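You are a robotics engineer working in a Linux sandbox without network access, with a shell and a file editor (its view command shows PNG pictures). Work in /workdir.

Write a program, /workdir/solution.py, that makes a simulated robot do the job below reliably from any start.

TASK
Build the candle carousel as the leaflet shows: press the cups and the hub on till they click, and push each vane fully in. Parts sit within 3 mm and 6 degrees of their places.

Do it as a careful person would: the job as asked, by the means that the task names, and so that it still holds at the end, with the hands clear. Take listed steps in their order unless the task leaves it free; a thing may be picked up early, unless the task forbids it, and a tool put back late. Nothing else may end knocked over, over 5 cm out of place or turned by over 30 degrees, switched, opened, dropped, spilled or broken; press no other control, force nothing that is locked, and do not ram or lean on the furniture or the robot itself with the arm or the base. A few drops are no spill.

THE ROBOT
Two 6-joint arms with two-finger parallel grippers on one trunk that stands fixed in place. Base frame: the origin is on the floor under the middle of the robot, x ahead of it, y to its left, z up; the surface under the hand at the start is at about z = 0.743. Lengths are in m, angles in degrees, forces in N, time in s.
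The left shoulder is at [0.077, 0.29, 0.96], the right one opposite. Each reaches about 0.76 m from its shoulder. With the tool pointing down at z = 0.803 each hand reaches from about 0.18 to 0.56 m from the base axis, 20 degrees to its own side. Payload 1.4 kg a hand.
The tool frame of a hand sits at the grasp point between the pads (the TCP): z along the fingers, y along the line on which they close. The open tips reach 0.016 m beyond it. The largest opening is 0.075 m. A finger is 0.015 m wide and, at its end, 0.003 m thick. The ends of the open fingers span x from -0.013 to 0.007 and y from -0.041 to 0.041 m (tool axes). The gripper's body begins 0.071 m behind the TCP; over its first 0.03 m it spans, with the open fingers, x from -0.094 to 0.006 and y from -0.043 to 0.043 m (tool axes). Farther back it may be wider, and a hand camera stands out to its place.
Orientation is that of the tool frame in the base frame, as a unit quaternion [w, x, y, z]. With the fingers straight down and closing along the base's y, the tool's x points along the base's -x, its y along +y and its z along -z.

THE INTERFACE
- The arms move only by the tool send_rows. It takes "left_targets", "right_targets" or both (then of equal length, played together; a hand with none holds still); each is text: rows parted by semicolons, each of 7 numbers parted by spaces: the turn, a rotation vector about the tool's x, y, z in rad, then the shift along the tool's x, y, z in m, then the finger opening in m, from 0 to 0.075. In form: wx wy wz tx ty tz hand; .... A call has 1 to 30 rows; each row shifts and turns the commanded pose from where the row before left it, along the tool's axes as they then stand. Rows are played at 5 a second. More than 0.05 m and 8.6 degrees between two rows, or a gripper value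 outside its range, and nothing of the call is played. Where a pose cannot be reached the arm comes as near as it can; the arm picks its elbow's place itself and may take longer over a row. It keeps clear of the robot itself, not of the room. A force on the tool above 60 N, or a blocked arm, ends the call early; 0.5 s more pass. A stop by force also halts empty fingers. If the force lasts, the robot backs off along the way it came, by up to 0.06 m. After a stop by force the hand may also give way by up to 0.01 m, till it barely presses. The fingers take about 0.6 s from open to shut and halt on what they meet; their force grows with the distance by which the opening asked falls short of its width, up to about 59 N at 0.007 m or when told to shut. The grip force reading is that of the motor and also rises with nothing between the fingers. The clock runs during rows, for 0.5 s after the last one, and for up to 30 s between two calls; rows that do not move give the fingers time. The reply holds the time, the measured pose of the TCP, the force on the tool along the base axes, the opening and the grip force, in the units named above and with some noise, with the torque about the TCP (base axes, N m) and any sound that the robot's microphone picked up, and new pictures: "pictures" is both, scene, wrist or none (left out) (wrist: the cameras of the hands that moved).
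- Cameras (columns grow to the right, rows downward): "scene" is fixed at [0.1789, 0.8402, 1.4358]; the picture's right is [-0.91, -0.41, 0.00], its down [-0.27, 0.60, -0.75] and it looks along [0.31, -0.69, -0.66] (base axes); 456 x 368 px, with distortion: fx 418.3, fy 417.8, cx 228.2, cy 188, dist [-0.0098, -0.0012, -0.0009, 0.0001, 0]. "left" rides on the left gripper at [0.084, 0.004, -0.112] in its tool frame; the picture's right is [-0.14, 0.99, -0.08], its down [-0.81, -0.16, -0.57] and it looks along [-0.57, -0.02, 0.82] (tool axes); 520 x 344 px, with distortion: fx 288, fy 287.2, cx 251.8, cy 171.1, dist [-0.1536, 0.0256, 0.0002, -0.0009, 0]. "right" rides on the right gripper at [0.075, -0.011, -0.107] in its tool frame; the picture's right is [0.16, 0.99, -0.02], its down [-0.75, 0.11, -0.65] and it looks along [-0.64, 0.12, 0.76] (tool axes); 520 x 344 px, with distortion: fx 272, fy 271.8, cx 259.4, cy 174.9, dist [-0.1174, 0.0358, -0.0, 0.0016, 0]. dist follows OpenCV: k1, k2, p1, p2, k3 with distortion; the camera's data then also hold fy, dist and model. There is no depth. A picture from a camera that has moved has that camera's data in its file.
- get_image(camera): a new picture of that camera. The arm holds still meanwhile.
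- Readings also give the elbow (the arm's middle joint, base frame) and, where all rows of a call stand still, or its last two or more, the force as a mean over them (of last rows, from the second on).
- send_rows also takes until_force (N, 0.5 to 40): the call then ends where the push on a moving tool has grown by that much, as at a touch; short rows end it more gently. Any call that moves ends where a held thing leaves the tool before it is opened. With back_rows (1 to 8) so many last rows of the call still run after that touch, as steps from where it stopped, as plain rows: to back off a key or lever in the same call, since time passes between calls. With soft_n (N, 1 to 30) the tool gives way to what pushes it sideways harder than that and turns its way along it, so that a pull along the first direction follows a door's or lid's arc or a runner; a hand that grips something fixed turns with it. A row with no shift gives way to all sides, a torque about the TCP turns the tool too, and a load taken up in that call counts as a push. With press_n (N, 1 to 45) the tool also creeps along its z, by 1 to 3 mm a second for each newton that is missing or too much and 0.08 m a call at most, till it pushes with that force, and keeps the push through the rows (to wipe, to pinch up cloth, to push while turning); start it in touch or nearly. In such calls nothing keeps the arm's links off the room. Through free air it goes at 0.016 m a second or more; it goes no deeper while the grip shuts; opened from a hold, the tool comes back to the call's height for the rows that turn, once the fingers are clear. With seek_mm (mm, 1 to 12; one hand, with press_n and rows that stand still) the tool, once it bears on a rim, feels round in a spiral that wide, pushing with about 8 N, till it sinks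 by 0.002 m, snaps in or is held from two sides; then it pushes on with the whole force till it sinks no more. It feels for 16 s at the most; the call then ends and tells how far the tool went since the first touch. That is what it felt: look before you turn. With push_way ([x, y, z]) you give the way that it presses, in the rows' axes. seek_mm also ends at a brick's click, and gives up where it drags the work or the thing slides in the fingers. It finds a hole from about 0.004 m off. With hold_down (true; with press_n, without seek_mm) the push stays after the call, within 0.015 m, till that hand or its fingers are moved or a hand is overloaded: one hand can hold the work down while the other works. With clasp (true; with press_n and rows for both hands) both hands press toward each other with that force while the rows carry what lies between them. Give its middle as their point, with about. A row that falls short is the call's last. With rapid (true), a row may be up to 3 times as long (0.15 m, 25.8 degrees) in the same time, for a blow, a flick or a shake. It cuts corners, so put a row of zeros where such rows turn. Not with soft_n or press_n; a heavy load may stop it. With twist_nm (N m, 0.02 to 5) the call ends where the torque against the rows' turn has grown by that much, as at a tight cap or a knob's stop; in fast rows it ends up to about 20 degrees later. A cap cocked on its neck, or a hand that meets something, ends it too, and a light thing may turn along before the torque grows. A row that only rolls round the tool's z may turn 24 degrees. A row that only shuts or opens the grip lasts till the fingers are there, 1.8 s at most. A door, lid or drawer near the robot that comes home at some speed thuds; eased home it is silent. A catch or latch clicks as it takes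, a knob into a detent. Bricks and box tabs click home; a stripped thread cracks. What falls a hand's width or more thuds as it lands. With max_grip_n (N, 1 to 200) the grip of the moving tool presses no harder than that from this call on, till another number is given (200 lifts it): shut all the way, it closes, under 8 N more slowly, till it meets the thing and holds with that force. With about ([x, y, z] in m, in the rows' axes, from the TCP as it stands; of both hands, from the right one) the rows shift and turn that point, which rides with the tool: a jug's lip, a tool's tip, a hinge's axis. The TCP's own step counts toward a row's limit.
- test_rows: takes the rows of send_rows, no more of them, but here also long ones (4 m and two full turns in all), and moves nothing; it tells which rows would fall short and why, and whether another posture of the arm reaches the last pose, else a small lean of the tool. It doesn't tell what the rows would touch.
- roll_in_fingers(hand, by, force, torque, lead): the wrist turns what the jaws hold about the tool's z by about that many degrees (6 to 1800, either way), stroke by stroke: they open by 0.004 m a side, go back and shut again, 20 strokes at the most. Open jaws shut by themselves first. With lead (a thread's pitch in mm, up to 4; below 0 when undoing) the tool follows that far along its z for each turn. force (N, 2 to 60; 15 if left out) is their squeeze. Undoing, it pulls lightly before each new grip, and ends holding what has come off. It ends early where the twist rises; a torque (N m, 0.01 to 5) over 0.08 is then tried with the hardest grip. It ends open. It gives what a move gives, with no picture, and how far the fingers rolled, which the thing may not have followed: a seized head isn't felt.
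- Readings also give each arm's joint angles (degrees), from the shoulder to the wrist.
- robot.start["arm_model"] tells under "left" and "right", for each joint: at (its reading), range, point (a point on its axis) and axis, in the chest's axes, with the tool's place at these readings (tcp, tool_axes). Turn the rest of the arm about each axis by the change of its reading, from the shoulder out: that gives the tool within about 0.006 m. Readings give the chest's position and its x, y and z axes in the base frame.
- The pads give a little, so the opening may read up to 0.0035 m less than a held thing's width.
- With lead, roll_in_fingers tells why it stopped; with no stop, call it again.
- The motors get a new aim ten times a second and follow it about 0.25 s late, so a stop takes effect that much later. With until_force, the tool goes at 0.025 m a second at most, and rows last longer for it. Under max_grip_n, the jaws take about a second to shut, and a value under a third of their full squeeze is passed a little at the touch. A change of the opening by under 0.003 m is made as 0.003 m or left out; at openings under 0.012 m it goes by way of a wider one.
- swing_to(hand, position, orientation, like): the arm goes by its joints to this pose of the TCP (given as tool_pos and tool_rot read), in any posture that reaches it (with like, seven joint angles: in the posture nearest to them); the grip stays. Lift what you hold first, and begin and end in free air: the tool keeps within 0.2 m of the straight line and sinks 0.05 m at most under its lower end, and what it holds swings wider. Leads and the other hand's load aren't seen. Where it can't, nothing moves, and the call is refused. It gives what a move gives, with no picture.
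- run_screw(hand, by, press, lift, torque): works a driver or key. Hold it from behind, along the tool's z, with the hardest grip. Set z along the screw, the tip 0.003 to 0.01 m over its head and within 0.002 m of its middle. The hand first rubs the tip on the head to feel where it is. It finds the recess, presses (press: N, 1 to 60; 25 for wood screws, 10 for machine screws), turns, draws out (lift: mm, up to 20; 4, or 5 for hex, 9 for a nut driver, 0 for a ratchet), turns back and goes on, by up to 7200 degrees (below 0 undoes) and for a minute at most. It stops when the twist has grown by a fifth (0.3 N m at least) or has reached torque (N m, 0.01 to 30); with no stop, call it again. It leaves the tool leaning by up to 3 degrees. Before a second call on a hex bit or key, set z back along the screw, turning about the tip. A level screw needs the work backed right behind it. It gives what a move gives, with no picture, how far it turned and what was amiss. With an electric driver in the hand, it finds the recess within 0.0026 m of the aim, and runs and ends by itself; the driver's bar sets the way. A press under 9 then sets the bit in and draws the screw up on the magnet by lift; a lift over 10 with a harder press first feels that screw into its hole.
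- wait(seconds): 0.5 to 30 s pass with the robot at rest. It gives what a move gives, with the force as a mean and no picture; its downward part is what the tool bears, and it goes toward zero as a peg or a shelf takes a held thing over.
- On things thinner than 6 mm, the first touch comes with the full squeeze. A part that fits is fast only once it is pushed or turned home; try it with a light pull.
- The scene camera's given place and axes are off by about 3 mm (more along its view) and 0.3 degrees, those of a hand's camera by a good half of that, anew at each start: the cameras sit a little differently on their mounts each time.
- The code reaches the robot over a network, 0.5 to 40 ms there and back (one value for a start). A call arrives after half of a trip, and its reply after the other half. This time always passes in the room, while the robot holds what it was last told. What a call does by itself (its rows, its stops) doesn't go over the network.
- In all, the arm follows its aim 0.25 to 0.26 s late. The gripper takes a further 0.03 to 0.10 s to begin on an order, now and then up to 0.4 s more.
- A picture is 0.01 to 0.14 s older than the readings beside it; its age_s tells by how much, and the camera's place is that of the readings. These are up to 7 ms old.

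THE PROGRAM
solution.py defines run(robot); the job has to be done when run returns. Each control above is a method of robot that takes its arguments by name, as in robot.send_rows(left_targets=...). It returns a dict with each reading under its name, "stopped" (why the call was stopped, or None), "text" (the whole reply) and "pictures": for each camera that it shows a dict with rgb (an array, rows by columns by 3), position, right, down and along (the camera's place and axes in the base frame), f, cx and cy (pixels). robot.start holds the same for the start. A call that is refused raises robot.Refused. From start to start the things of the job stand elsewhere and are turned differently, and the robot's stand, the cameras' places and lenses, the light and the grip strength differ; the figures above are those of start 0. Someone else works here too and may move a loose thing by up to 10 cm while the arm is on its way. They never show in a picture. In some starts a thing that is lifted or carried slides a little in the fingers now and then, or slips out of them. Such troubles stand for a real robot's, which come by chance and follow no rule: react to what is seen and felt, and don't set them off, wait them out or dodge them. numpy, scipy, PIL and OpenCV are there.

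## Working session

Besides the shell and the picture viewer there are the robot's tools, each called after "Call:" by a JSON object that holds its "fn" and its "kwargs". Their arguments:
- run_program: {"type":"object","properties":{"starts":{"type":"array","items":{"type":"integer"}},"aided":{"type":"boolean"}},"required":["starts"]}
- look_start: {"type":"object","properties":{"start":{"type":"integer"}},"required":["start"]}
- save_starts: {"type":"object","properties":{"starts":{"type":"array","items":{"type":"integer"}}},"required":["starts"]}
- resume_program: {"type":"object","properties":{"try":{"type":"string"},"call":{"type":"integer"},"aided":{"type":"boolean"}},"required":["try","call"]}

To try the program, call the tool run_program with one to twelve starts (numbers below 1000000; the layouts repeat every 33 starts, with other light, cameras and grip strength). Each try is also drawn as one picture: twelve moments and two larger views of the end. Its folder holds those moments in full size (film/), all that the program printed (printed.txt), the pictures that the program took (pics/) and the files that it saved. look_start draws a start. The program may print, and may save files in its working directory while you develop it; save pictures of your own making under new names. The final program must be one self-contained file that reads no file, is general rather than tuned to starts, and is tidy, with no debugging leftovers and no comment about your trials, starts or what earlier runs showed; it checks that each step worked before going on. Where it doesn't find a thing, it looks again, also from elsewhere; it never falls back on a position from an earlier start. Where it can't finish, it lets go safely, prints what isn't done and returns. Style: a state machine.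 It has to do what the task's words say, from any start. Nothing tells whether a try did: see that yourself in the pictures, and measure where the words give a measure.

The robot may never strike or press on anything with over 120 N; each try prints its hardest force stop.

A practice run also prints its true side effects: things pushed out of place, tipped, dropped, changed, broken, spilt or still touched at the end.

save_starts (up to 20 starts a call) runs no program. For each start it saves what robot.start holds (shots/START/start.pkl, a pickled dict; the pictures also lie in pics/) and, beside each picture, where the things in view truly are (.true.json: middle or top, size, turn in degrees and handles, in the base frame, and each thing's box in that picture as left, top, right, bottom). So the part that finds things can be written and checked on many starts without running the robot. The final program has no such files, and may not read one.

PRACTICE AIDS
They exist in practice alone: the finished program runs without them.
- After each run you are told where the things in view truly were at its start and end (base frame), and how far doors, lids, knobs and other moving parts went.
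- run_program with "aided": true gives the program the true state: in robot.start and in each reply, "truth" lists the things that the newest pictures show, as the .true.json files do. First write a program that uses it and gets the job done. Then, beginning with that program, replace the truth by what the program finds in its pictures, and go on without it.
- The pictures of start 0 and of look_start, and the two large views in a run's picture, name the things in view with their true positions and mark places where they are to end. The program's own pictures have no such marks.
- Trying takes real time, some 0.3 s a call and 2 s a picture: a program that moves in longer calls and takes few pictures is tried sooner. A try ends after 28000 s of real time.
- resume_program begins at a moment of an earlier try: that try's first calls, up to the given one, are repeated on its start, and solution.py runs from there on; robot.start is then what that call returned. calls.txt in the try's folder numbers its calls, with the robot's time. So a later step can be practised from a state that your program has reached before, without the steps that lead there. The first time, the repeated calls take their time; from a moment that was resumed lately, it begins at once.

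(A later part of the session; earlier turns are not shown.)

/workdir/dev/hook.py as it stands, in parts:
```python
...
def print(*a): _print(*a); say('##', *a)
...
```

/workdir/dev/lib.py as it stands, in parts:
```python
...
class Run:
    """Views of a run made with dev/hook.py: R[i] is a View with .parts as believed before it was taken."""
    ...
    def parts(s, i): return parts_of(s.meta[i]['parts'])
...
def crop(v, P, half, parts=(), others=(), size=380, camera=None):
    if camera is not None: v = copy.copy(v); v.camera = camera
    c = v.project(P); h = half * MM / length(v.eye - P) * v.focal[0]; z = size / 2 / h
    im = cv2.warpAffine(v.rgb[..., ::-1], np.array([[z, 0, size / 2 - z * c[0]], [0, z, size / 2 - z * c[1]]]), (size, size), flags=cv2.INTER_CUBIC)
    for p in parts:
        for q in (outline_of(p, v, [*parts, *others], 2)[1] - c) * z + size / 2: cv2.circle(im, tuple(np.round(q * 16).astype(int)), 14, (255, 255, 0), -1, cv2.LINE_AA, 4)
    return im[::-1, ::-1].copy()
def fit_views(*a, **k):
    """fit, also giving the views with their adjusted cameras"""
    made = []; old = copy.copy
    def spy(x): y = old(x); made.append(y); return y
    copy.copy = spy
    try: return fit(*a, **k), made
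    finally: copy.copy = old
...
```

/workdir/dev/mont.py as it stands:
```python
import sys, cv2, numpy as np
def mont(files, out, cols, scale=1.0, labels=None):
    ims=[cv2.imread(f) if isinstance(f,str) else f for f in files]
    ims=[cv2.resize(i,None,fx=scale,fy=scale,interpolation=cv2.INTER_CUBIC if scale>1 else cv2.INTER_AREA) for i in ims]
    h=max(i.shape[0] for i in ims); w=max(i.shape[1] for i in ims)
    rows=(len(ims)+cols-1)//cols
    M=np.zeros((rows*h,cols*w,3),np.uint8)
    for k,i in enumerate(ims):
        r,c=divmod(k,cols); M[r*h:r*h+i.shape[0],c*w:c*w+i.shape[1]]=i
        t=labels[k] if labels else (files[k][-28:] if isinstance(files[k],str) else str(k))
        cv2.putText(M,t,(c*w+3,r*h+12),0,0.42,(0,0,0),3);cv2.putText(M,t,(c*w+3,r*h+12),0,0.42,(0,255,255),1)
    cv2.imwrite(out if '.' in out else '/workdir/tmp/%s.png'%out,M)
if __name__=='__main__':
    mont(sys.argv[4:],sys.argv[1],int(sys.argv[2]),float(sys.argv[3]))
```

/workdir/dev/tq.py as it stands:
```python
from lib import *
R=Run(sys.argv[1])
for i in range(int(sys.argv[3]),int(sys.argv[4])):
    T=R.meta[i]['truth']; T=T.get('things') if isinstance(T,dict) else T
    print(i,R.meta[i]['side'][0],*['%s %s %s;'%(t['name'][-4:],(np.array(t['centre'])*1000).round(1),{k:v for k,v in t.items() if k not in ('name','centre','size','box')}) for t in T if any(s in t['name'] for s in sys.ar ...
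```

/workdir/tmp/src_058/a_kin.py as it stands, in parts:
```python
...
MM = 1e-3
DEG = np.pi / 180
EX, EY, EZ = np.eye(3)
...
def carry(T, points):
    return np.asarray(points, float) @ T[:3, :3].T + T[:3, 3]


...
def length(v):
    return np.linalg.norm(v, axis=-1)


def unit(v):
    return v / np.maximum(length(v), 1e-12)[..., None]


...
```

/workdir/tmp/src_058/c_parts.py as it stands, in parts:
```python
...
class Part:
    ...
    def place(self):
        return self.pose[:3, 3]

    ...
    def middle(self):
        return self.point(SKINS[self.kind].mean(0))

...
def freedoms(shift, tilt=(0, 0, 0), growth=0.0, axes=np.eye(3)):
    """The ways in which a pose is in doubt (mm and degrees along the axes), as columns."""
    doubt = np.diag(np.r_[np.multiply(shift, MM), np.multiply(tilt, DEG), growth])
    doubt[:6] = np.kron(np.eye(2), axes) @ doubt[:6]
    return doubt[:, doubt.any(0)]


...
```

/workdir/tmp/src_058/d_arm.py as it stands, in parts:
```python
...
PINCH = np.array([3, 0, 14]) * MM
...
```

```bash
cd /workdir && sed -n 200,320p src/c_parts.py; cat dev/lib.py; cat dev/show.py
```

```text
        corners = part.point(piece.corners)
        local = (corners - view.eye) @ view.camera[:3, :3]
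        away = piece.facing is not None and unit(view.eye - corners.mean(0)) @ part.pose[:3, :3] @ piece.facing < 0.15
        corners, local = corners[local[:, 2] > 0.02], local[local[:, 2] > 0.02]
        if away or not piece.weight or len(corners) < 3:
            continue
        flat = local[:, :2] / local[:, 2:] * view.focal
        loop = cv2.convexHull(flat.astype(np.float32), returnPoints=False).ravel()
        loop = np.r_[loop, loop[0]]
        run = np.r_[0, np.cumsum(np.minimum(length(np.diff(flat[loop], axis=0)), 400))]
        count = int(np.clip(run[-1] / spacing, 10, 150))
        marks = np.interp((np.arange(count) + 0.5) / count * run[-1], run, np.arange(len(loop)))
        edge = np.minimum(marks.astype(int), len(loop) - 2)
        along = corners[loop[edge + 1]] - corners[loop[edge]]
        found.append((corners[loop[edge]] + (marks - edge)[:, None] * along, unit(along), np.full(count, number)))
    points, along, numbers = (np.concatenate(column) for column in zip(*found))
    pixels = view.project(points)
    seen = sample(view.free, pixels) > 4
    if part.kind == "vane":
        seen &= abs(carry(inverse(part.pose), points)[:, 0] / part.scale - BLADE[0][0] * MM) > 0.01 * MM
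    for other in {part, *others}:
        seen[seen] = ~other.hides(points[seen], view.eye)
    normals = unit(view.project(points + along * 0.1 * MM) - pixels)[:, ::-1] * (1, -1)
    return points[seen], pixels[seen], normals[seen], numbers[seen]


def edge_profiles(part, view, pixels, normals, numbers, reach):
    """How much like the part's edge the picture is at each half pixel along each normal, from 0 to 1."""
    steps = np.arange(-2 * reach - 4, 2 * reach + 5) / 2
    line = pixels[:, None] + normals[:, None] * steps[:, None]
    aside = (normals[:, ::-1] * (0.6, -0.6))[:, None]
    one, two = sample(view.colour, line + aside), sample(view.colour, line - aside)
    colour = (one + two) / 2
    gain = colour / (colour.mean(1, keepdims=True) + 1)
    light = colour * gain / 2
    slope = length(light[:, 5:-3] - light[:, 3:-5]) - 0.5 * length((one - two) * gain)[:, 4:-4]
    slope = np.maximum(slope, 0) * (sample(view.free, line[:, 4:-4]) > 3)
    for number, piece in enumerate(SHAPES[part.kind]):
        if piece.cue:
            cue = piece.cue(colour[numbers == number])
            slope[numbers == number] *= np.clip((cue[:, :-8] - cue[:, 8:]) / 0.08, 0.05, 1)
    return slope / (slope + 8)


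def freedoms(shift, tilt=(0, 0, 0), growth=0.0, axes=np.eye(3)):
    """The ways in which a pose is in doubt (mm and degrees along the axes), as columns."""
    doubt = np.diag(np.r_[np.multiply(shift, MM), np.multiply(tilt, DEG), growth])
    doubt[:6] = np.kron(np.eye(2), axes) @ doubt[:6]
    return doubt[:, doubt.any(0)]


def best_shift(profiles, rates, weights, reach):
    """A search for the change of pose that brings most of an outline onto edges."""
    random = np.random.default_rng(0)
    centres, rows = np.zeros((1, rates.shape[1])), np.arange(len(profiles))
    for spread, blur in ((1.3, 3.0), (0.5, 2.0), (0.2, 1.5), (0.08, 1.0)):
        soft = np.pad(ndimage.gaussian_filter1d(profiles, blur, axis=1) - profiles.mean(1, keepdims=True), ((0, 0), (1, 1)))
        tries = np.r_[centres, centres[random.integers(len(centres), size=400)] + spread * random.standard_normal((400, rates.shape[1]))]
        index = np.clip(np.round(2 * (tries @ rates.T + reach)).astype(int) + 1, 0, soft.shape[1] - 1)
        merit = soft[rows, index] @ weights / weights.sum() - 0.002 * (tries ** 2).sum(1)
        centres = tries[np.argsort(-merit)[:8]]
    return centres[0]


def fit(doubts, views, others=(), slack=0.7 * MM):
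    """Move the parts, each within its freedoms, till their outlines lie on the pictures' edges.

    Each camera may be off by slack. For each part, gives the share of its outline that found an edge.
    """
    if not views:
        return [0.0] * len(doubts)
    parts, starts = list(doubts), np.cumsum([0] + [ways.shape[1] for ways in doubts.values()])
    state = np.zeros(starts[-1] + 6 * len(views))
    origins = [(part.pose, part.scale, part.middle()) for part in parts]
    cameras, views = [view.camera for view in views], [copy.copy(view) for view in views]
    for stage in range(3):
        rates, lines, weights, owners = [], [], [], []
        for (i, part), (j, view) in itertools.product(enumerate(parts), enumerate(views)):
            points, pixels, normals, numbers = outline_of(part, view, [*parts, *others])
            pull = ((view.project(points[:, None] + np.eye(3) * 1e-5) - pixels[:, None]) * normals[:, None]).sum(2) / 1e-5
            rate = np.zeros((len(points), len(state)))
            twist = np.c_[pull, np.cross(points - part.middle(), pull), ((points - part.place) * pull).sum(1)]
            rate[:, starts[i]:starts[i + 1]] = twist @ doubts[part]
            rate[:, starts[-1] + 6 * j:starts[-1] + 6 * j + 6] = -slack * np.c_[pull, 3 * np.cross(points - view.eye, pull)]
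            rates.append(rate)
            lines.append((part, view, pixels, normals, numbers))
            weights.append(np.array([piece.weight for piece in SHAPES[part.kind]])[numbers])
            owners.append(np.full(len(points), i))
        rates, weights, owners = (np.concatenate(column) for column in (rates, weights, owners))
        if len(rates) < 8:
            return [0.0] * len(parts)
        reach = 4 if stage else int(np.clip(3 * np.percentile(length(rates), 90), 4, 45))
        profiles = np.concatenate([edge_profiles(*line, reach) for line in lines])
        steps, rows, change = np.arange(-2 * reach, 2 * reach + 1) / 2, np.arange(len(rates)), np.zeros(len(state))
        for i in range(len(parts) if stage == 0 else 0):
            mine = np.flatnonzero(owners == i)
            mine, columns = mine[::len(mine) // 700 + 1], slice(starts[i], starts[i + 1])
            if len(mine) >= 8:
                change[columns] = best_shift(profiles[mine], rates[mine, columns], weights[mine], reach)
        peaks = profiles * (profiles >= ndimage.maximum_filter1d(profiles, 3, axis=1))
        for width in ((2.5, 2.0, 1.5), (2.0, 1.5, 1.2), (1.2, 1.0))[stage]:
            now = rates @ change
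            best = (peaks ** 2 * np.exp(-0.5 * ((steps - now[:, None]) / width) ** 2))[:, 1:-1].argmax(1) + 1
            before, here, after = (profiles[rows, best + k] for k in (-1, 0, 1))
            edge = steps[best] + np.clip(0.25 * (after - before) / np.maximum(2 * here - before - after, 1e-6), -0.25, 0.25)
            match = np.clip(2.5 * peaks[rows, best] - 0.3, 0, 1) / (1 + ((edge - now) / width) ** 4)
            firm = rates.T * (2 * weights * match)
            change = np.linalg.solve(firm @ rates + np.eye(len(state)), firm @ edge - state)
        state += change
        for i, (part, (first, scale, middle)) in enumerate(zip(parts, origins)):
            twist = doubts[part] @ state[starts[i]:starts[i + 1]]
            part.pose, part.scale = pose(middle + twist[:3], twist[3:6]) @ pose(-middle) @ first, scale * (1 + twist[6])
        for view, camera, twist in zip(views, cameras, slack * state[starts[-1]:].reshape(-1, 6)):
            view.camera = nudged(camera, twist[:3], 3 * twist[3:])
    return [(weights * match)[owners == i].sum() / (weights[owners == i].sum() + 5) for i in range(len(parts))]
import glob, pickle, sys, time, json
for f in sorted(glob.glob('/workdir/src/*.py')): exec(compile(open(f).read(), f, 'exec'))
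from mont import mont
np.set_printoptions(precision=2, suppress=True, linewidth=200)
class FakeArm: pass
def read_tool(r, side):
    q = r[side + '_tool_rot']; return pose(r[side + '_tool_pos'], Rotation.from_quat(q[1:] + q[:1]).as_rotvec())
def old_views(run, cals, tags=('cal',)):
    V = []; prev = {s: np.zeros(6) for s in SIDES}
    for tag, side, cp, cR, r in pickle.load(open(f'/workdir/runs/{run}/log.pkl', 'rb')):
        if side is None or side + '_tool_pos' not in r: continue
        a = FakeArm(); a.read_tool = read_tool(r, side); a.angles = posture_for(side, a.read_tool)[0]; a.play = np.clip((a.angles - prev[side]) / 0.005, -1, 1); prev[side] = a.angles
        if tag in tags and r['pictures']:
            a.width = r[side + '_gripper_width']; a.calibration = cals[side]
            v = View(r['pictures'][side], a); v.truth = r.get('truth'); v.side = side; V.append(v)
    return V
def truth(s): return json.load(open(f'/workdir/shots/{s}/pics/000_scene.true.json'))['things']
def plane_image(v, origin, right, up, x0, x1, y0, y1, res, grid=None):
    X, Y = np.meshgrid(np.arange(x0, x1, res), np.arange(y1, y0, -res))
    uv = v.project(origin + X[..., None] * right + Y[..., None] * up).astype(np.float32)
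    im = cv2.remap(v.rgb, uv, None, cv2.INTER_CUBIC)[..., ::-1].copy()
    if grid:
        for x in np.arange(np.ceil(x0 / grid), x1 / grid):
            for y in np.arange(np.ceil(y0 / grid), y1 / grid):
                cv2.circle(im, (int(round((x * grid - x0) / res)), int(round((y1 - y * grid) / res))), 2 if x == 0 or y == 0 else 1, (255, 255, 0) if (x % 2 == 0 and y % 2 == 0) else (255, 0, 0), -1)
    return im
def overlay(v, parts, others=(), crop=None, zoom=3, size=None):
    im = cv2.resize(v.rgb[..., ::-1], None, fx=zoom, fy=zoom, interpolation=cv2.INTER_CUBIC); allp = []
    for p in parts:
        px = outline_of(p, v, [*parts, *others])[1]; allp.append(px)
        for q in (px + 0.5) * zoom - 0.5: cv2.circle(im, tuple(np.round(q * 16).astype(int)), 14, (255, 255, 0), -1, cv2.LINE_AA, 4)
    if crop and len(allp[0]):
        a = np.maximum(allp[0].min(0) - crop, 0).astype(int) * zoom; b = (allp[0].max(0) + crop).astype(int) * zoom; im = im[a[1]:b[1], a[0]:b[0]]
    if size: s = min(size[0] / im.shape[1], size[1] / im.shape[0]); im = cv2.resize(im, None, fx=s, fy=s, interpolation=cv2.INTER_AREA if s < 1 else cv2.INTER_CUBIC)
    return im[::-1, ::-1].copy()
def load_cals(s):
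    cal = pickle.load(open('/workdir/tmp/cal2.pkl', 'rb')); cals = {k: Calibration(k) for k in SIDES}
    for k in SIDES: cals[k].adopt(cal[s][k])
    return cals
def load(run):
    D = pickle.load(open(f'/workdir/runs/{run}/dev.pkl', 'rb')); cals = {k: Calibration(k) for k in SIDES}
    for k in SIDES: cals[k].adopt(D['cals'][k])
    class Lazy(dict):
        def __len__(s): return len(D['views'])
        def __missing__(s, i):
            v = View.__new__(View); v.__dict__.update(D['views'][i]); v.calibration = cals[v.side]
            v.colour = np.sqrt(cv2.GaussianBlur(v.rgb.astype(np.float32) ** 2, (0, 0), 0.7)); v.locate(); v.free = v._beside_hand(); s[i] = v; return v
    D['calibrations'] = cals
    return Lazy(), D
class FakeRobot:
    class Refused(Exception): pass
    def __init__(self, s):
        self.start = pickle.load(open(f'/workdir/shots/{s}/start.pkl', 'rb')); self.T = {k: read_tool(self.start, k) for k in SIDES}; self.w = {k: .075 for k in SIDES}; self.rows = 0
    def reply(self):
        r = dict(self.start)
        for k, T in self.T.items():
            x, y, z, w = Rotation.from_matrix(T[:3, :3]).as_quat(); r[k + '_tool_pos'] = list(T[:3, 3]); r[k + '_tool_rot'] = [w, x, y, z]; r[k + '_gripper_width'] = self.w[k]
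        return r
    def swing_to(self, **k): return self.reply()
    def send_rows(self, **a):
        for k in SIDES:
            for row in a.get(k + '_targets', '').split(';'):
                if row: v = np.array(row.split(), float); self.T[k] = self.T[k] @ pose(v[3:6], v[:3]); self.w[k] = v[6]; self.rows += 1
        return self.reply()
def fake_bench(s):
    S = pickle.load(open(f'/workdir/tmp/scene{s}.pkl', 'rb')); B = Bench(FakeRobot(s))
    for A in B.arms: A.calibration.adopt(S['cals'][A.side])
    B.parts = [Part(*p) for p in S['parts']]; B.foot = B.parts[0]; B.unseen_height = 0; B.table = B.parts[0].place[2]; B.scale = B.parts[0].scale
    for A in B.arms: B.rest(A)
    return B
def scene(run):
    s = int(run.split('start')[1]); V, D = load(run); S = pickle.load(open(f'/workdir/tmp/scene{s}.pkl', 'rb'))
    for k in SIDES: D['calibrations'][k].adopt(S['cals'][k])
    return [V[i] for i in range(min(len(V), 28))], [Part(*p) for p in S['parts']], S
class Run:
    """Views of a run made with dev/hook.py: R[i] is a View with .parts as believed before it was taken."""
    def __init__(s, run):
        s.dir = f'/workdir/runs/{run}'; s.meta = []; f = open(s.dir + '/views.pkl', 'rb')
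        while True:
            try: s.meta.append(pickle.load(f))
            except EOFError: break
        s.files = sorted((f for f in glob.glob(s.dir + '/pics/*.png') if 'scene' not in f), key=lambda p: int(p.split('/')[-1].split('_')[0]))
        st = sorted(glob.glob(s.dir + '/state_*.pkl'), key=lambda p: int(p.split('_')[-1][:-4])); s.S = pickle.load(open(st[0], 'rb')) if st else None
        s.cals = {k: Calibration(k) for k in SIDES}
        if st:
            for k in SIDES: s.cals[k].adopt(s.S['cals'][k])
        s.cache = {}
    def __len__(s): return len(s.meta)
    def __getitem__(s, i):
        if isinstance(i, slice): return [s[k] for k in range(*i.indices(len(s)))]
        if i not in s.cache:
            v = View.__new__(View); v.__dict__.update(s.meta[i]); v.calibration = s.cals[v.side]
            v.rgb = cv2.imdecode(v.png, 1) if hasattr(v, 'png') else cv2.imread(s.files[i + len(s.files) - len(s.meta)])[..., ::-1].copy()
            v.colour = np.sqrt(cv2.GaussianBlur(v.rgb.astype(np.float32) ** 2, (0, 0), 0.7))
            if i < 28: v.locate()
            v.free = v._beside_hand(); s.cache[i] = v
        return s.cache[i]
    def parts(s, i): return parts_of(s.meta[i]['parts'])
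def parts_of(snap):
    P = [Part(*p[:3]) for p in snap]
    for p, q in zip(P, snap):
        if q[3]: p.seat = P[q[3][0]].seats[q[3][1]]; p.seat.part = p
    return P
class OtherHand:
    def __init__(s, views): s.views = views
    def hides(s, points, eye):
        v = min(s.views, key=lambda v: length(v.eye - eye)); return hand_hides(*v.other, points, eye)
def crop(v, P, half, parts=(), others=(), size=380, camera=None):
    if camera is not None: v = copy.copy(v); v.camera = camera
    c = v.project(P); h = half * MM / length(v.eye - P) * v.focal[0]; z = size / 2 / h
    im = cv2.warpAffine(v.rgb[..., ::-1], np.array([[z, 0, size / 2 - z * c[0]], [0, z, size / 2 - z * c[1]]]), (size, size), flags=cv2.INTER_CUBIC)
    for p in parts:
        for q in (outline_of(p, v, [*parts, *others], 2)[1] - c) * z + size / 2: cv2.circle(im, tuple(np.round(q * 16).astype(int)), 14, (255, 255, 0), -1, cv2.LINE_AA, 4)
    return im[::-1, ::-1].copy()
def fit_views(*a, **k):
    """fit, also giving the views with their adjusted cameras"""
    made = []; old = copy.copy
    def spy(x): y = old(x); made.append(y); return y
    copy.copy = spy
    try: return fit(*a, **k), made
    finally: copy.copy = old
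def state_bench(run, call):
    S = pickle.load(open(f'/workdir/runs/{run}/state_{call}.pkl', 'rb')); B = Bench(FakeRobot(int(run.split('start')[1]) % 33))
    m = {}; f = open(f'/workdir/runs/{run}/views.pkl', 'rb')
    while len(m) < 2: d = pickle.load(f); m[d['side']] = d
    for A in B.arms: A.calibration.adopt(S['cals'][A.side]); A.lens = carry(inverse(m[A.side]['read_tool']), m[A.side]['read_camera'][:3, 3])
    B.parts = parts_of(S['parts']); B.foot = B.all('foot')[0]; B.unseen_height = 0.0
    for k in ('clutter', 'table', 'scale', 'borders', 'rails'): setattr(B, k, S[k])
    P = Planner(B); P.site = S['site']; return B, P
from lib import *
# show.py RUN out cols zoom [o] i j k ...   (o: overlay the parts as believed at the next view)
R=Run(sys.argv[1]); a=sys.argv[5:]; o=a[0]=='o'; ids=[int(x) for x in a[o:]]; z=float(sys.argv[4])
ims=[cv2.resize(overlay(R[i],R.parts(min(i+1,len(R)-1)),zoom=2),None,fx=z/2,fy=z/2,interpolation=cv2.INTER_AREA) if o else cv2.resize(R[i].rgb[::-1,::-1,::-1].copy(),None,fx=z,fy=z,interpolation=cv2.INTER_CUBIC) for i in ids]
mont(ims,sys.argv[2],int(sys.argv[3]),1,['%d %s'%(i,R[i].side) for i in ids])
```

```bash
cd /workdir/dev && export OMP_NUM_THREADS=1 && python tq.py 059_start101 cup 40 55 | cut -c1-220; cat > zc.py <<'EOF'
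# zc.py RUN kind i j ...: crops round the highest loose part of a kind
from lib import *
R=Run(sys.argv[1]); ids=[int(x) for x in sys.argv[3:]]; ims=[]
for i in ids:
    P=R.parts(min(i+1,len(R)-1)); c=max((p for p in P if p.kind==sys.argv[2] and not p.seat),key=lambda p:p.place[2])
    ims.append(crop(R[i],c.middle(),40,[c]))
mont(ims,'a',4,1,['%d %s'%(i,R[i].side) for i in ids])
EOF
python zc.py 059_start101 cup 43 48 49 50 66 71 72 84
```

```text
40 r  cup [ 441. -302.  747.] {'yaw': 102.0, 'tilt': 0, 'foot_top_z': [0.734, 0.761]};
41 r  cup [ 441. -302.  747.] {'yaw': 102.0, 'tilt': 0, 'foot_top_z': [0.734, 0.761]};
42 r  cup [ 441. -302.  747.] {'yaw': 102.0, 'tilt': 0, 'foot_top_z': [0.734, 0.761]};
43 r  cup [ 439. -301.  834.] {'yaw': 102.0, 'tilt': 0, 'foot_top_z': [0.821, 0.848]};
44 r  cup [380. -63. 807.] {'yaw': 144.0, 'tilt': 1, 'foot_top_z': [0.792, 0.821]};  cup [ 584. -278.  747.] {'yaw': 54.0, 'tilt': 0, 'foot_top_z': [0.734, 0.761]};  cup [ 533. -272.  747.] {'yaw': -47.0, 'tilt': 0, 'foo
45 l  cup [380. -63. 807.] {'yaw': 144.0, 'tilt': 1, 'foot_top_z': [0.792, 0.821]};
46 r  cup [379. -65. 787.] {'yaw': 145.0, 'tilt': 8, 'foot_top_z': [0.77, 0.803]};
47 l  cup [379. -65. 787.] {'yaw': 145.0, 'tilt': 8, 'foot_top_z': [0.77, 0.803]};  cup [ 584. -278.  747.] {'yaw': 54.0, 'tilt': 0, 'foot_top_z': [0.734, 0.761]};  cup [ 533. -272.  747.] {'yaw': -47.0, 'tilt': 0, 'foot
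48 r  cup [376. -66. 779.] {'yaw': 144.0, 'tilt': 11, 'foot_top_z': [0.762, 0.796]};  cup [ 584. -278.  747.] {'yaw': 54.0, 'tilt': 0, 'foot_top_z': [0.734, 0.761]};
49 l  cup [376. -66. 779.] {'yaw': 144.0, 'tilt': 11, 'foot_top_z': [0.762, 0.796]};  cup [ 584. -278.  747.] {'yaw': 54.0, 'tilt': 0, 'foot_top_z': [0.734, 0.761]};
50 r  cup [384. -61. 774.] {'yaw': 143.0, 'tilt': 9, 'foot_top_z': [0.758, 0.791]};  cup [ 584. -278.  747.] {'yaw': 54.0, 'tilt': 0, 'foot_top_z': [0.734, 0.761]};  cup [ 533. -272.  747.] {'yaw': -47.0, 'tilt': 0, 'foo
51 r  cup [387. -61. 773.] {'yaw': 143.0, 'tilt': 8, 'foot_top_z': [0.757, 0.789]};  cup [ 584. -278.  747.] {'yaw': 54.0, 'tilt': 0, 'foot_top_z': [0.734, 0.761]};  cup [ 533. -272.  747.] {'yaw': -47.0, 'tilt': 0, 'foo
52 r  cup [389. -58. 775.] {'yaw': 142.0, 'tilt': 8, 'foot_top_z': [0.759, 0.791]};  cup [ 584. -278.  747.] {'yaw': 54.0, 'tilt': 0, 'foot_top_z': [0.734, 0.761]};  cup [ 533. -272.  747.] {'yaw': -47.0, 'tilt': 0, 'foo
53 r  cup [394. -59. 774.] {'yaw': 142.0, 'tilt': 8, 'foot_top_z': [0.757, 0.79]};  cup [ 584. -278.  747.] {'yaw': 54.0, 'tilt': 0, 'foot_top_z': [0.734, 0.761]};  cup [ 533. -272.  747.] {'yaw': -47.0, 'tilt': 0, 'foot
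54 r  cup [393. -60. 766.] {'yaw': 142.0, 'tilt': 7, 'foot_top_z': [0.75, 0.782]};  cup [ 584. -278.  747.] {'yaw': 54.0, 'tilt': 0, 'foot_top_z': [0.734, 0.761]};  cup [ 533. -272.  747.] {'yaw': -47.0, 'tilt': 0, 'foot
```

View /workdir/tmp/a.png

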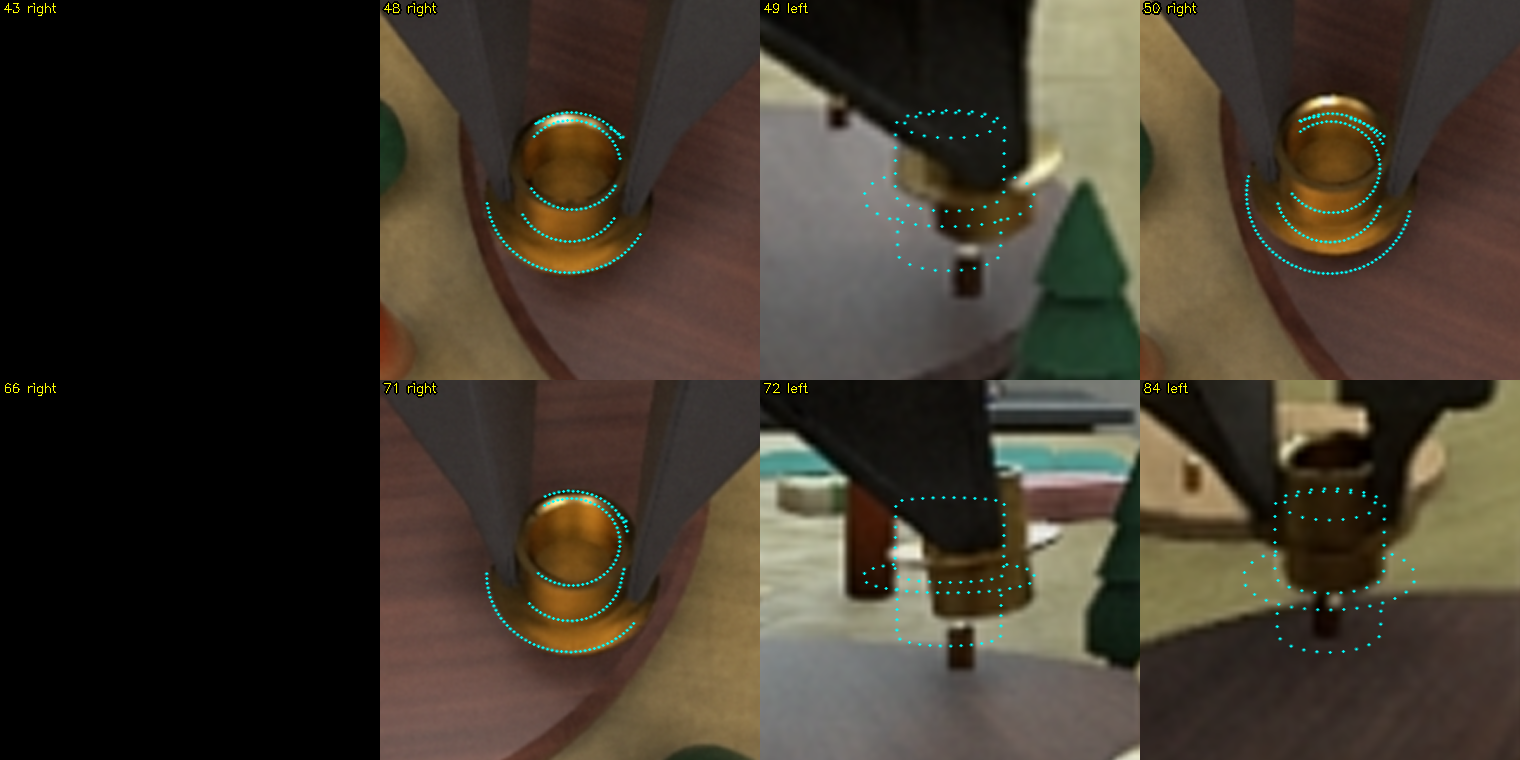

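```bash
cd /workdir/dev && export OMP_NUM_THREADS=1 && cat > ct.py <<'EOF'
# ct.py RUN..: true tilt of held/fitted cups and hubs over time
from lib import *
for run in sys.argv[1:]:
    R=Run(run); out=[]; last=None; fin={}
    for i,m in enumerate(R.meta):
        T=m['truth']; T=T.get('things') if isinstance(T,dict) else T
        if not T: continue
        tip=carry(m['tool'] if 'tool' in m else m['read_tool'],PINCH)
        for t in T:
            if 'cup' in t['name'] or 'hub' in t['name']:
                c=np.array(t['centre'])
                if i>27 and length(c-tip)<.04 and m['width']<.027: out.append('%d:%s%d'%(i,t['name'][-3],t['tilt']))
                elif c[2]>R.S['table']+.025 and i>len(R)-25: fin[t['name'][-3:],tuple((c[:2]*25).round())]=t['tilt']
    print(run,' '.join(out),'| final',list(fin.values()))
EOF
python ct.py 059_start101 059_start105 059_start122 059_start124 058_start122 058_start124 058_start128 058_start131 058_start137 058_start138 058_start119 058_start125; python tq.py 059_start101 cup 54 58 | cut -c1-120
```

```text
059_start101 43:c0 44:c1 46:c8 48:c11 50:c9 51:c8 52:c8 53:c8 | final [0]
059_start105 31:c0 32:c0 65:c0 68:c2 70:c3 76:c0 77:c6 79:c3 81:c5 87:c0 88:c1 90:c4 92:c4 | final [1, 5, 4]
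059_start122 31:c0 32:c1 43:c0 44:c2 46:c9 48:c9 | final [0]
059_start124 31:c0 32:c2 43:c0 44:c4 46:c3 48:c4 54:c0 55:c4 57:c3 59:c6 65:c0 | final [3, 2, 0]
058_start122 31:c0 32:c2 43:c0 44:c1 46:c1 48:c2 50:c2 52:c12 53:c8 54:c8 55:c9 | final [3]
058_start124 39:c0 40:c1 51:c0 52:c3 54:c4 56:c4 58:c76 59:c84 74:c1 85:c0 86:c2 88:c1 90:c1 92:c29 93:c29 95:c27 97:c24 99:c20 101:c16 103:c11 104:c10 106:c1 108:c2 111:c8 120:c8 121:c10 127:c1 128:c2 130:c2 132:c2 164:c78 178:c60 215:c67 216:c11 218:c7 220:c5 | final [0, 0, 5, 63]
058_start128 83:c0 84:c1 86:c0 88:c0 94:c0 95:c1 97:c1 99:c1 101:c1 | final [0, 0]
058_start131 47:c0 48:c2 50:c3 52:c3 58:c0 59:c4 61:c4 63:c4 65:c4 71:c0 72:c3 74:c3 76:c3 78:c4 | final [0, 0, 0]
058_start137 45:c1 46:c1 68:c0 69:c2 71:c1 73:c0 | final [0]
058_start138 31:c2 32:c1 61:c1 94:c1 95:c3 97:c1 99:c2 | final [0, 0]
058_start119 54:c0 55:c2 57:c2 59:c2 68:c2 70:c2 | final [0]
058_start125 45:c1 46:c1 65:c0 66:c1 68:c1 70:c1 | final [0]
54 r  cup [393. -60. 766.] {'yaw': 142.0, 'tilt': 7, 'foot_top_z': [0.75, 0.782]};  cup [ 584. -278.  747.] {'yaw': 54.0
55 r  cup [393. -60. 766.] {'yaw': 142.0, 'tilt': 7, 'foot_top_z': [0.75, 0.782]};  cup [ 584. -278.  747.] {'yaw': 54.0
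56 r  cup [393. -60. 766.] {'yaw': 142.0, 'tilt': 7, 'foot_top_z': [0.75, 0.782]};  cup [ 584. -278.  747.] {'yaw': 54.0
57 r  cup [393. -60. 766.] {'yaw': 142.0, 'tilt': 7, 'foot_top_z': [0.75, 0.782]};
```

```bash
cd /workdir/dev && export OMP_NUM_THREADS=1 && cat > ct.py <<'EOF'
# ct.py RUN..: true tilts of fitted cups and hubs
from lib import *
from collections import Counter
for run in sys.argv[1:]:
    R=Run(run); fin={}; foot=None
    for i,m in enumerate(R.meta):
        T=m['truth']; T=T.get('things') if isinstance(T,dict) else T
        if not T: continue
        P=m['parts']
        for t in T:
            if 'cup' in t['name'] or 'hub' in t['name']:
                c=np.array(t['centre'])
                for n,p in enumerate(P):
                    if p[0]==t['name'][-3:] and p[3] and length(p[1][:3,3]+.016*EZ-c)<.02: fin.setdefault((p[0],p[3][1]),[]).append(t['tilt'])
    print(run,*['%s%d %s'%(*k,dict(Counter(v))) for k,v in fin.items()])
EOF
python ct.py $(cd ../runs; ls -d 059_* 058_* 054_* 048_*)
```

```text
048_start100 cup2 {1: 98, 0: 310}
048_start101 cup3 {2: 19, 1: 61, 0: 198} cup0 {4: 3, 3: 7, 2: 5, 1: 21, 0: 14, 8: 58} cup2 {1: 4, 0: 13} cup1 {0: 31}
048_start102 cup1 {0: 293} cup3 {1: 4, 0: 39} cup2 {0: 5}
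048_start103 cup1 {1: 14, 0: 268, 2: 4} cup0 {1: 4, 0: 15}
048_start104 cup3 {2: 10, 1: 56, 0: 216} cup1 {0: 30, 1: 2, 2: 4}
048_start105 cup0 {2: 9, 10: 1}
048_start106 cup1 {1: 15, 0: 81} cup2 {1: 102, 0: 217}
048_start99 cup1 {2: 21, 1: 102, 0: 344} cup2 {1: 12, 0: 53} cup3 {2: 4, 1: 17, 0: 11} cup0 {0: 20} hub3 {0: 1}
054_start111 cup0 {1: 86, 0: 245} cup2 {0: 86} cup3 {0: 20} cup1 {0: 22} hub3 {0: 12}
054_start112 cup1 {1: 69, 0: 274} cup2 {0: 6}
054_start113 cup3 {0: 303} cup2 {0: 52} cup1 {0: 46} hub3 {0: 14} cup0 {0: 14}
054_start114 cup1 {1: 22, 0: 612} cup0 {0: 286} cup3 {0: 8} hub3 {0: 8}
054_start115 cup2 {0: 325} cup1 {0: 119} cup0 {0: 14} cup3 {0: 9} hub3 {0: 13}
054_start116 cup2 {0: 314} cup3 {0: 8}
054_start117 cup2 {0: 301} cup3 {0: 25} cup1 {0: 21}
054_start118 cup2 {1: 21, 0: 347} cup0 {1: 4, 0: 55} cup3 {0: 14} cup1 {0: 18} hub3 {0: 8}
058_start119 cup2 {0: 481} cup0 {0: 41} cup1 {0: 27} hub3 {0: 11} cup3 {0: 3}
058_start122
058_start124 cup1 {6: 10, 3: 7, 2: 6, 0: 48} cup3 {7: 7, 3: 11, 2: 21, 1: 13, 0: 4}
058_start125 cup2 {2: 10, 1: 11, 0: 355} cup3 {0: 50} cup1 {0: 13} cup0 {0: 4}
058_start128 cup1 {0: 311} cup2 {0: 21}
058_start131 cup1 {1: 8, 0: 46} cup0 {2: 12, 1: 128, 0: 110} cup3 {2: 1, 1: 12, 0: 74} cup2 {0: 5}
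058_start137 cup3 {3: 10, 2: 11, 1: 89, 0: 226}
058_start138 cup0 {2: 12, 1: 6, 0: 78} cup2 {1: 24, 0: 265} cup3 {0: 27} hub3 {0: 37} cup1 {0: 22}
059_start101 cup2 {7: 13, 6: 5, 3: 1, 0: 23}
059_start105 cup2 {2: 10, 1: 2} cup1 {5: 1}
059_start122 cup2 {7: 16, 6: 4, 4: 9, 3: 2, 2: 6, 1: 10, 0: 1}
059_start124 cup1 {3: 14, 2: 11, 1: 6, 0: 9, 5: 2} cup2 {6: 4, 2: 2}
```

```bash
cd /workdir/dev && export OMP_NUM_THREADS=1 && cat > zc2.py <<'EOF'
from lib import *
ims=[];names=[]
for run in ['058_start128','058_start131','054_start113','054_start115']:
    R=Run(run); best=[]
    for i,m in enumerate(R.meta):
        if i<28: continue
        for n,p in enumerate(m['parts']):
            if p[0]=='cup' and not any(q[3] and q[3][0]==n for q in m['parts']):
                d=p[1][:3,3]+.014*EZ-m['camera'][:3,3]; el=np.arcsin(-d[2]/length(d))/DEG
                if length(d)<.2 and unit(d)@m['camera'][:3,2]>.85 and p[3]: best.append((el+100*length(d),i,n,el))
    for _,i,n,el in sorted(best)[:12:4]:
        P=R.parts(i); c=P[n]; c.seats=[]; v=R[i]
        s,made=fit_views({c:freedoms((3,3,1))},[v],[],.2*MM)
        ims.append(crop(v,c.middle(),26,[c],camera=made[0].camera)); names.append('%s %d el%.0f'%(run[-3:],i,el))
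mont(ims,'a',4,1,names)
EOF
python zc2.py
```

```text
(no output)
```

View /workdir/tmp/a.png

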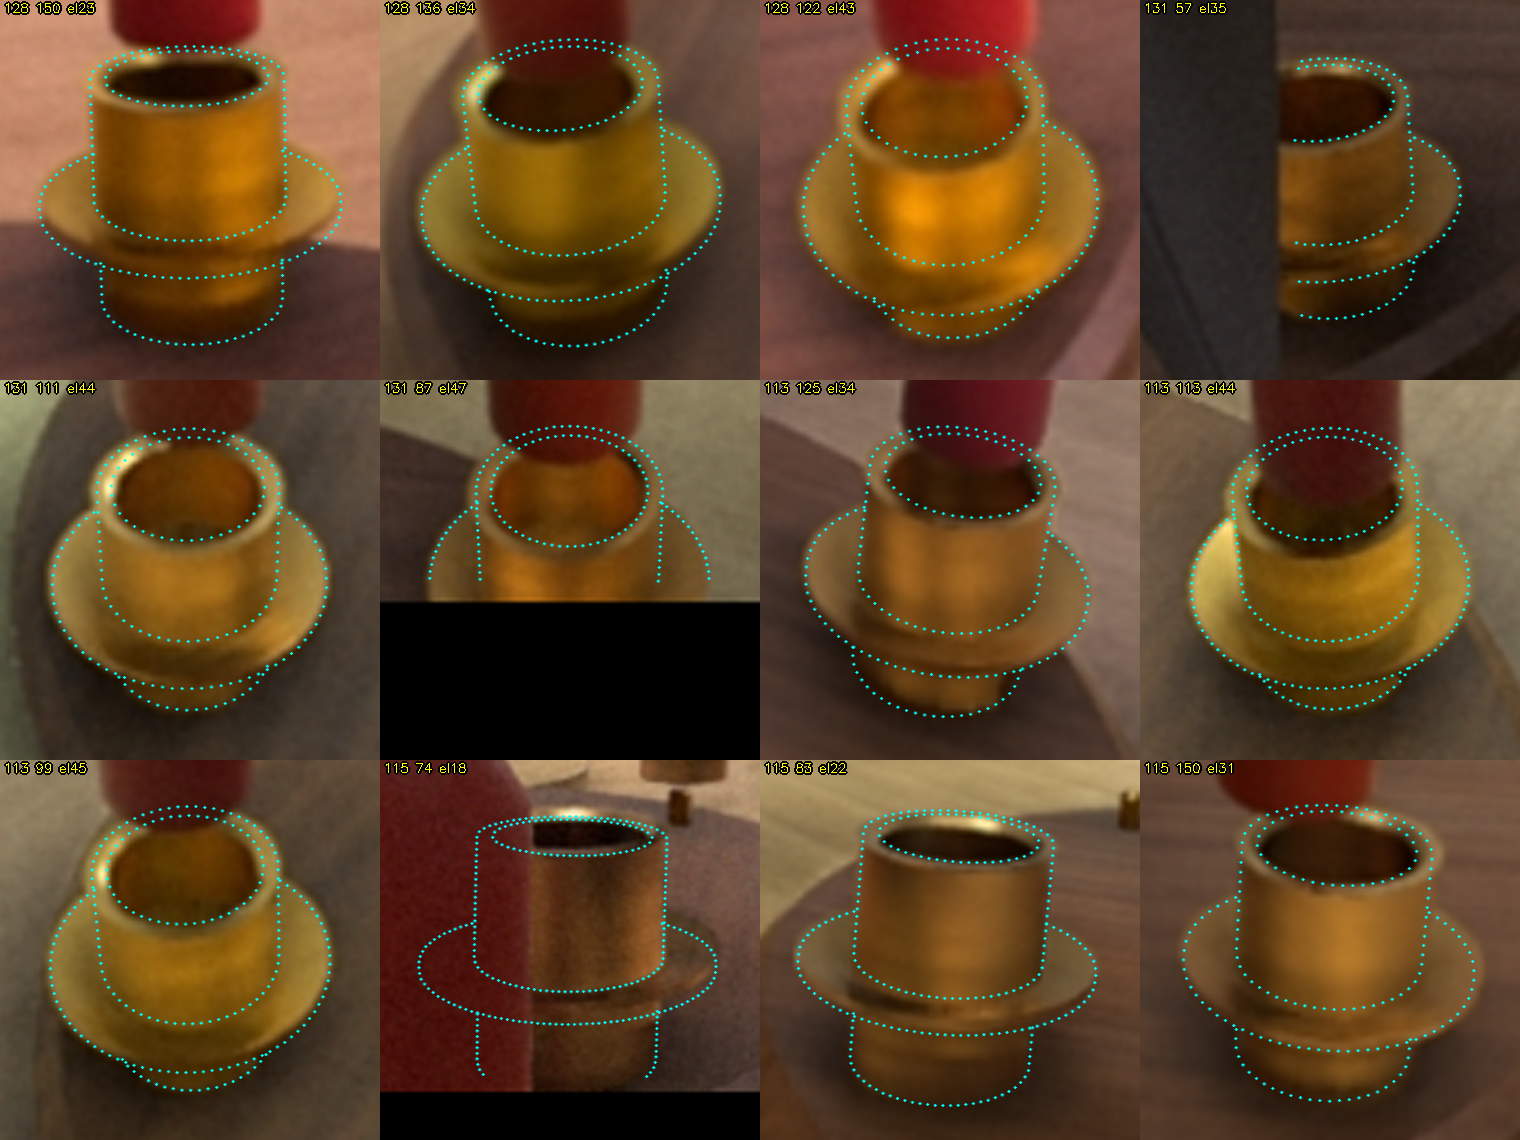

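```bash
cd /workdir && cat src/e_plan.py; grep -n "out of reach" runs/059_start105/dev.txt | cut -c1-260; sed -n 150,156p runs/059_start105/calls.txt | cut -c1-250; grep -c "meet the other" runs/05[489]_*/dev.txt
```

```text
# ---------------------------------------------------------------------------
# Finding free ways for an arm.
# ---------------------------------------------------------------------------

BODY_SECTIONS = [((-1, -1), (0.125, 0.95)), ((-1, 0.74), (0.175, 0.86))]
ARM_GAP = 22 * MM
ROOMY = 25 * MM


class NoWay(Setback):
    """An arm found no free way, and has not moved."""


class Space:
    """The room that one arm has, with given finger width and load, among things and the other arm."""

    def __init__(self, arm, floor, cruise, parts, clutter, other_postures):
        self.arm, self.floor, self.cruise, self.parts = arm, floor, cruise, parts
        things = np.concatenate([clutter] + [part.skin() for part in parts])
        voxels = np.floor(things / (7 * MM)) @ (1, 1e3, 1e6)
        self.fine, self.coarse = (cKDTree(cloud, balanced_tree=False) for cloud in (things, things[np.unique(voxels, return_index=True)[1]]))
        centres, radii = map(np.concatenate, zip(*map(arm.other.balls_at, other_postures)))
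        self.other = [(cKDTree(centres[radii == radius]), radius + ARM_GAP) for radius in set(radii)]
        self.other_box = centres.min(0) - 0.13, centres.max(0) + 0.13
        self.load(max(arm.width, arm.opening), arm.held, arm.hold)

    def load(self, width, part=None, hold=None):
        self.links, self.centres, self.radii = self.arm.balls(width)
        return self.add(carry(hold, SKINS[part.kind][::len(SKINS[part.kind]) // 250] * part.scale)) if part else self

    def add(self, points):
        """Let further points ride with the tool."""
        self.links, self.radii = np.r_[self.links, [6] * len(points)], np.r_[self.radii, [0] * len(points)]
        self.centres = np.r_[self.centres, points]
        return self

    def _spread(self, postures):
        """Where the balls are, and how far their centres are from the robot's trunk and the arm's own upper half."""
        links = self.arm.calibration.frames(postures)
        centres = np.empty((len(links), len(self.links), 3))
        for link in np.unique(self.links):
            mine = self.links == link
            centres[:, mine] = self.centres[mine] @ links[:, link, :3, :3].transpose(0, 2, 1) + links[:, None, link, :3, 3]
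        upper = (centres - links[:, None, 1, :3, 3]) @ links[:, 1, :3, :3]
        upper[..., 2] -= np.clip(upper[..., 2], 0, LINKS[1, 2])
        own = [length(upper) - 55 * MM] + [length(centres[..., ::2] - centres[..., ::2].clip(*box)) for box in BODY_SECTIONS]
        return centres, np.where(self.links == 6, np.min(own, 0), np.inf)

    def allows(self, aims):
        """Whether the motors may be aimed at these postures."""
        return joint_margin(aims).min() > 0 and (self._spread(aims)[1] > self.radii).all()

    def gaps(self, postures, enough=ROOMY):
        """How far the arm is from touching anything in each posture, as far as that is less than enough."""
        centres, own = self._spread(postures)
        gaps = np.minimum(centres[..., 2] - self.floor, own)
        thin, close = np.broadcast_to(self.radii < 5 * MM, gaps.shape), (centres == centres.clip(*self.other_box)).all(2)
        checks = [(self.fine, 0, thin, MM), (self.coarse, MM, ~thin, 0.04)] + [(*cloud, close, 0.04) for cloud in self.other]
        for tree, extra, chosen, largest in checks:
            if chosen.any():
                gaps[chosen] = np.minimum(gaps[chosen], tree.query(centres[chosen], distance_upper_bound=enough + extra + largest)[0] - extra)
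        return np.minimum((gaps - self.radii).min(1), enough)

    def gap(self, *poses, enough=ROOMY):
        postures, margins = self.arm.calibration.posture(np.array(poses))
        return self.gaps(postures, enough).min() if margins.min() > 2 * DEG else -1.0

    def hidden(self, points, tool):
        """The share of the points that parts hide from the hand's camera."""
        return np.any([part.hides(points, carry(tool, self.arm.lens)) for part in self.parts], 0).mean()

    def lowness(self, postures):
        """How far the hand or its load is below the height at which it should travel."""
        tools, mine = self.arm.calibration.frames(postures)[:, 6, 2], self.links == 6
        return np.maximum(self.cruise - tools[:, 3] - (tools[:, :3] @ self.centres[mine].T - self.radii[mine]).min(1), 0)

    def above(self, tool, height):
        """A pose of the tool that is up to this much higher, with a free straight way to it."""
        inward, need = unit((shoulder(self.arm.side) - tool[:3, 3]) * (1, 1, 0)), min(self.gap(tool) - MM, 5 * MM)
        for share, back in itertools.product((1, 0.6, 0.3), (0, 0.4, 0.8)):
            higher = nudged(tool, share * height * (EZ + back * inward))
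            if self.arm.reaches(higher) and self.gap(*line(tool, higher, 0.012)[1:]) > need:
                return higher
        return tool

    def route(self, start, goal):
        """Postures, one a row, that lead from start to goal; near both, the way may be as narrow and low as it is there."""
        def distance(a, b):
            return length((a - b) * (0.45, 0.45, 0.35, 0.22, 0.17, 0.12))

        def steps(a, b, stride):
            return np.linspace(a, b, int(distance(a, b) / stride) + 2)[1:]

        def free(a, b):
            postures = steps(a, b, 0.015)
            away = np.c_[distance(postures, start), distance(postures, goal)]
            need = np.minimum((end_gaps + 0.12 * care * away).min(1), ROOMY * care) - 2 * MM
            batches = np.array_split(random.permutation(len(postures)), len(postures) // 8 + 1)
            return ((self.lowness(postures) < np.maximum(end_lows - (care - 0.6) * away, 0).max(1) + 0.02).all()
                    and all((self.gaps(postures[batch]) > need[batch]).all() for batch in batches))

        end_gaps, end_lows, care = self.gaps([start, goal]), self.lowness([start, goal]), 1.0
        random = np.random.default_rng(0)
        trees, way = [[[start]], [[goal]]], [start, goal] if free(start, goal) else None
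        for n in range(0 if way else 1500):
            care = max(1 - n / 1000, 0.35)
            mine, theirs = trees[n % 2], trees[1 - n % 2]
            lure = start + (goal - start) * random.random()
            lure[1:3] += ((-10 * DEG, 0) - lure[1:3]) * random.random()
            lure = np.clip(lure + random.normal(0, min(5 + n / 10, 30) * DEG, 6), JOINT_LOW + 8 * DEG, JOINT_HIGH - 8 * DEG)
            branch = mine[distance(np.array([branch[-1] for branch in mine]), lure).argmin()]
            via = steps(branch[-1], lure, random.uniform(0.03, 0.2))[0]
            if abs(via[1:4].sum() - 60 * DEG) < 90 * DEG and via[2] > -60 * DEG and free(branch[-1], via):
                mine.append(branch + [via])
                rest = theirs[distance(np.array([branch[-1] for branch in theirs]), via).argmin()]
                if free(via, rest[-1]):
                    way = (mine[-1] + rest[::-1])[::-1 if n % 2 else 1]
                    break
        if way is None:
            raise NoWay(f"no free way for the {self.arm.side} arm")
        for i in range(len(way) - 2, 0, -1):
            if free(way[i - 1], way[i + 1]):
                del way[i]
        return np.concatenate([steps(a, b, 0.03) for a, b in zip(way, way[1:])])
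68:   !! 292.7 {'left hand out of reach, approached as far as the arm can': 'row 4 (row 4: the arm would meet the other arm; short by 0.019 m and 3.0 degrees)', 'the left forearm leant on something, up to 5 N': ''}
69:## Setback in 'sight': left hand out of reach, approached as far as the arm can
76:   !! 326.8 {'left hand out of reach, approached as far as the arm can': 'row 2 (row 2: the arm would meet the other arm; short by 0.01 m and 1.0 degrees)'}
77:## Setback in 'sight': left hand out of reach, approached as far as the arm can
150 218.6 s send_rows
151 218.7 s get_image
152 221.1 s send_rows
153 221.8 s send_rows
154 221.8 s get_image
155 223.3 s send_rows
156 224.0 s send_rows
runs/054_start111/dev.txt:0
runs/054_start112/dev.txt:0
runs/054_start113/dev.txt:0
runs/054_start114/dev.txt:0
runs/054_start115/dev.txt:0
runs/054_start116/dev.txt:0
runs/054_start117/dev.txt:0
runs/054_start118/dev.txt:0
runs/058_start119/dev.txt:0
runs/058_start122/dev.txt:0
runs/058_start124/dev.txt:0
runs/058_start125/dev.txt:0
runs/058_start128/dev.txt:0
runs/058_start131/dev.txt:0
runs/058_start137/dev.txt:0
runs/058_start138/dev.txt:0
runs/059_start101/dev.txt:0
runs/059_start105/dev.txt:2
runs/059_start122/dev.txt:2
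runs/059_start124/dev.txt:0
```

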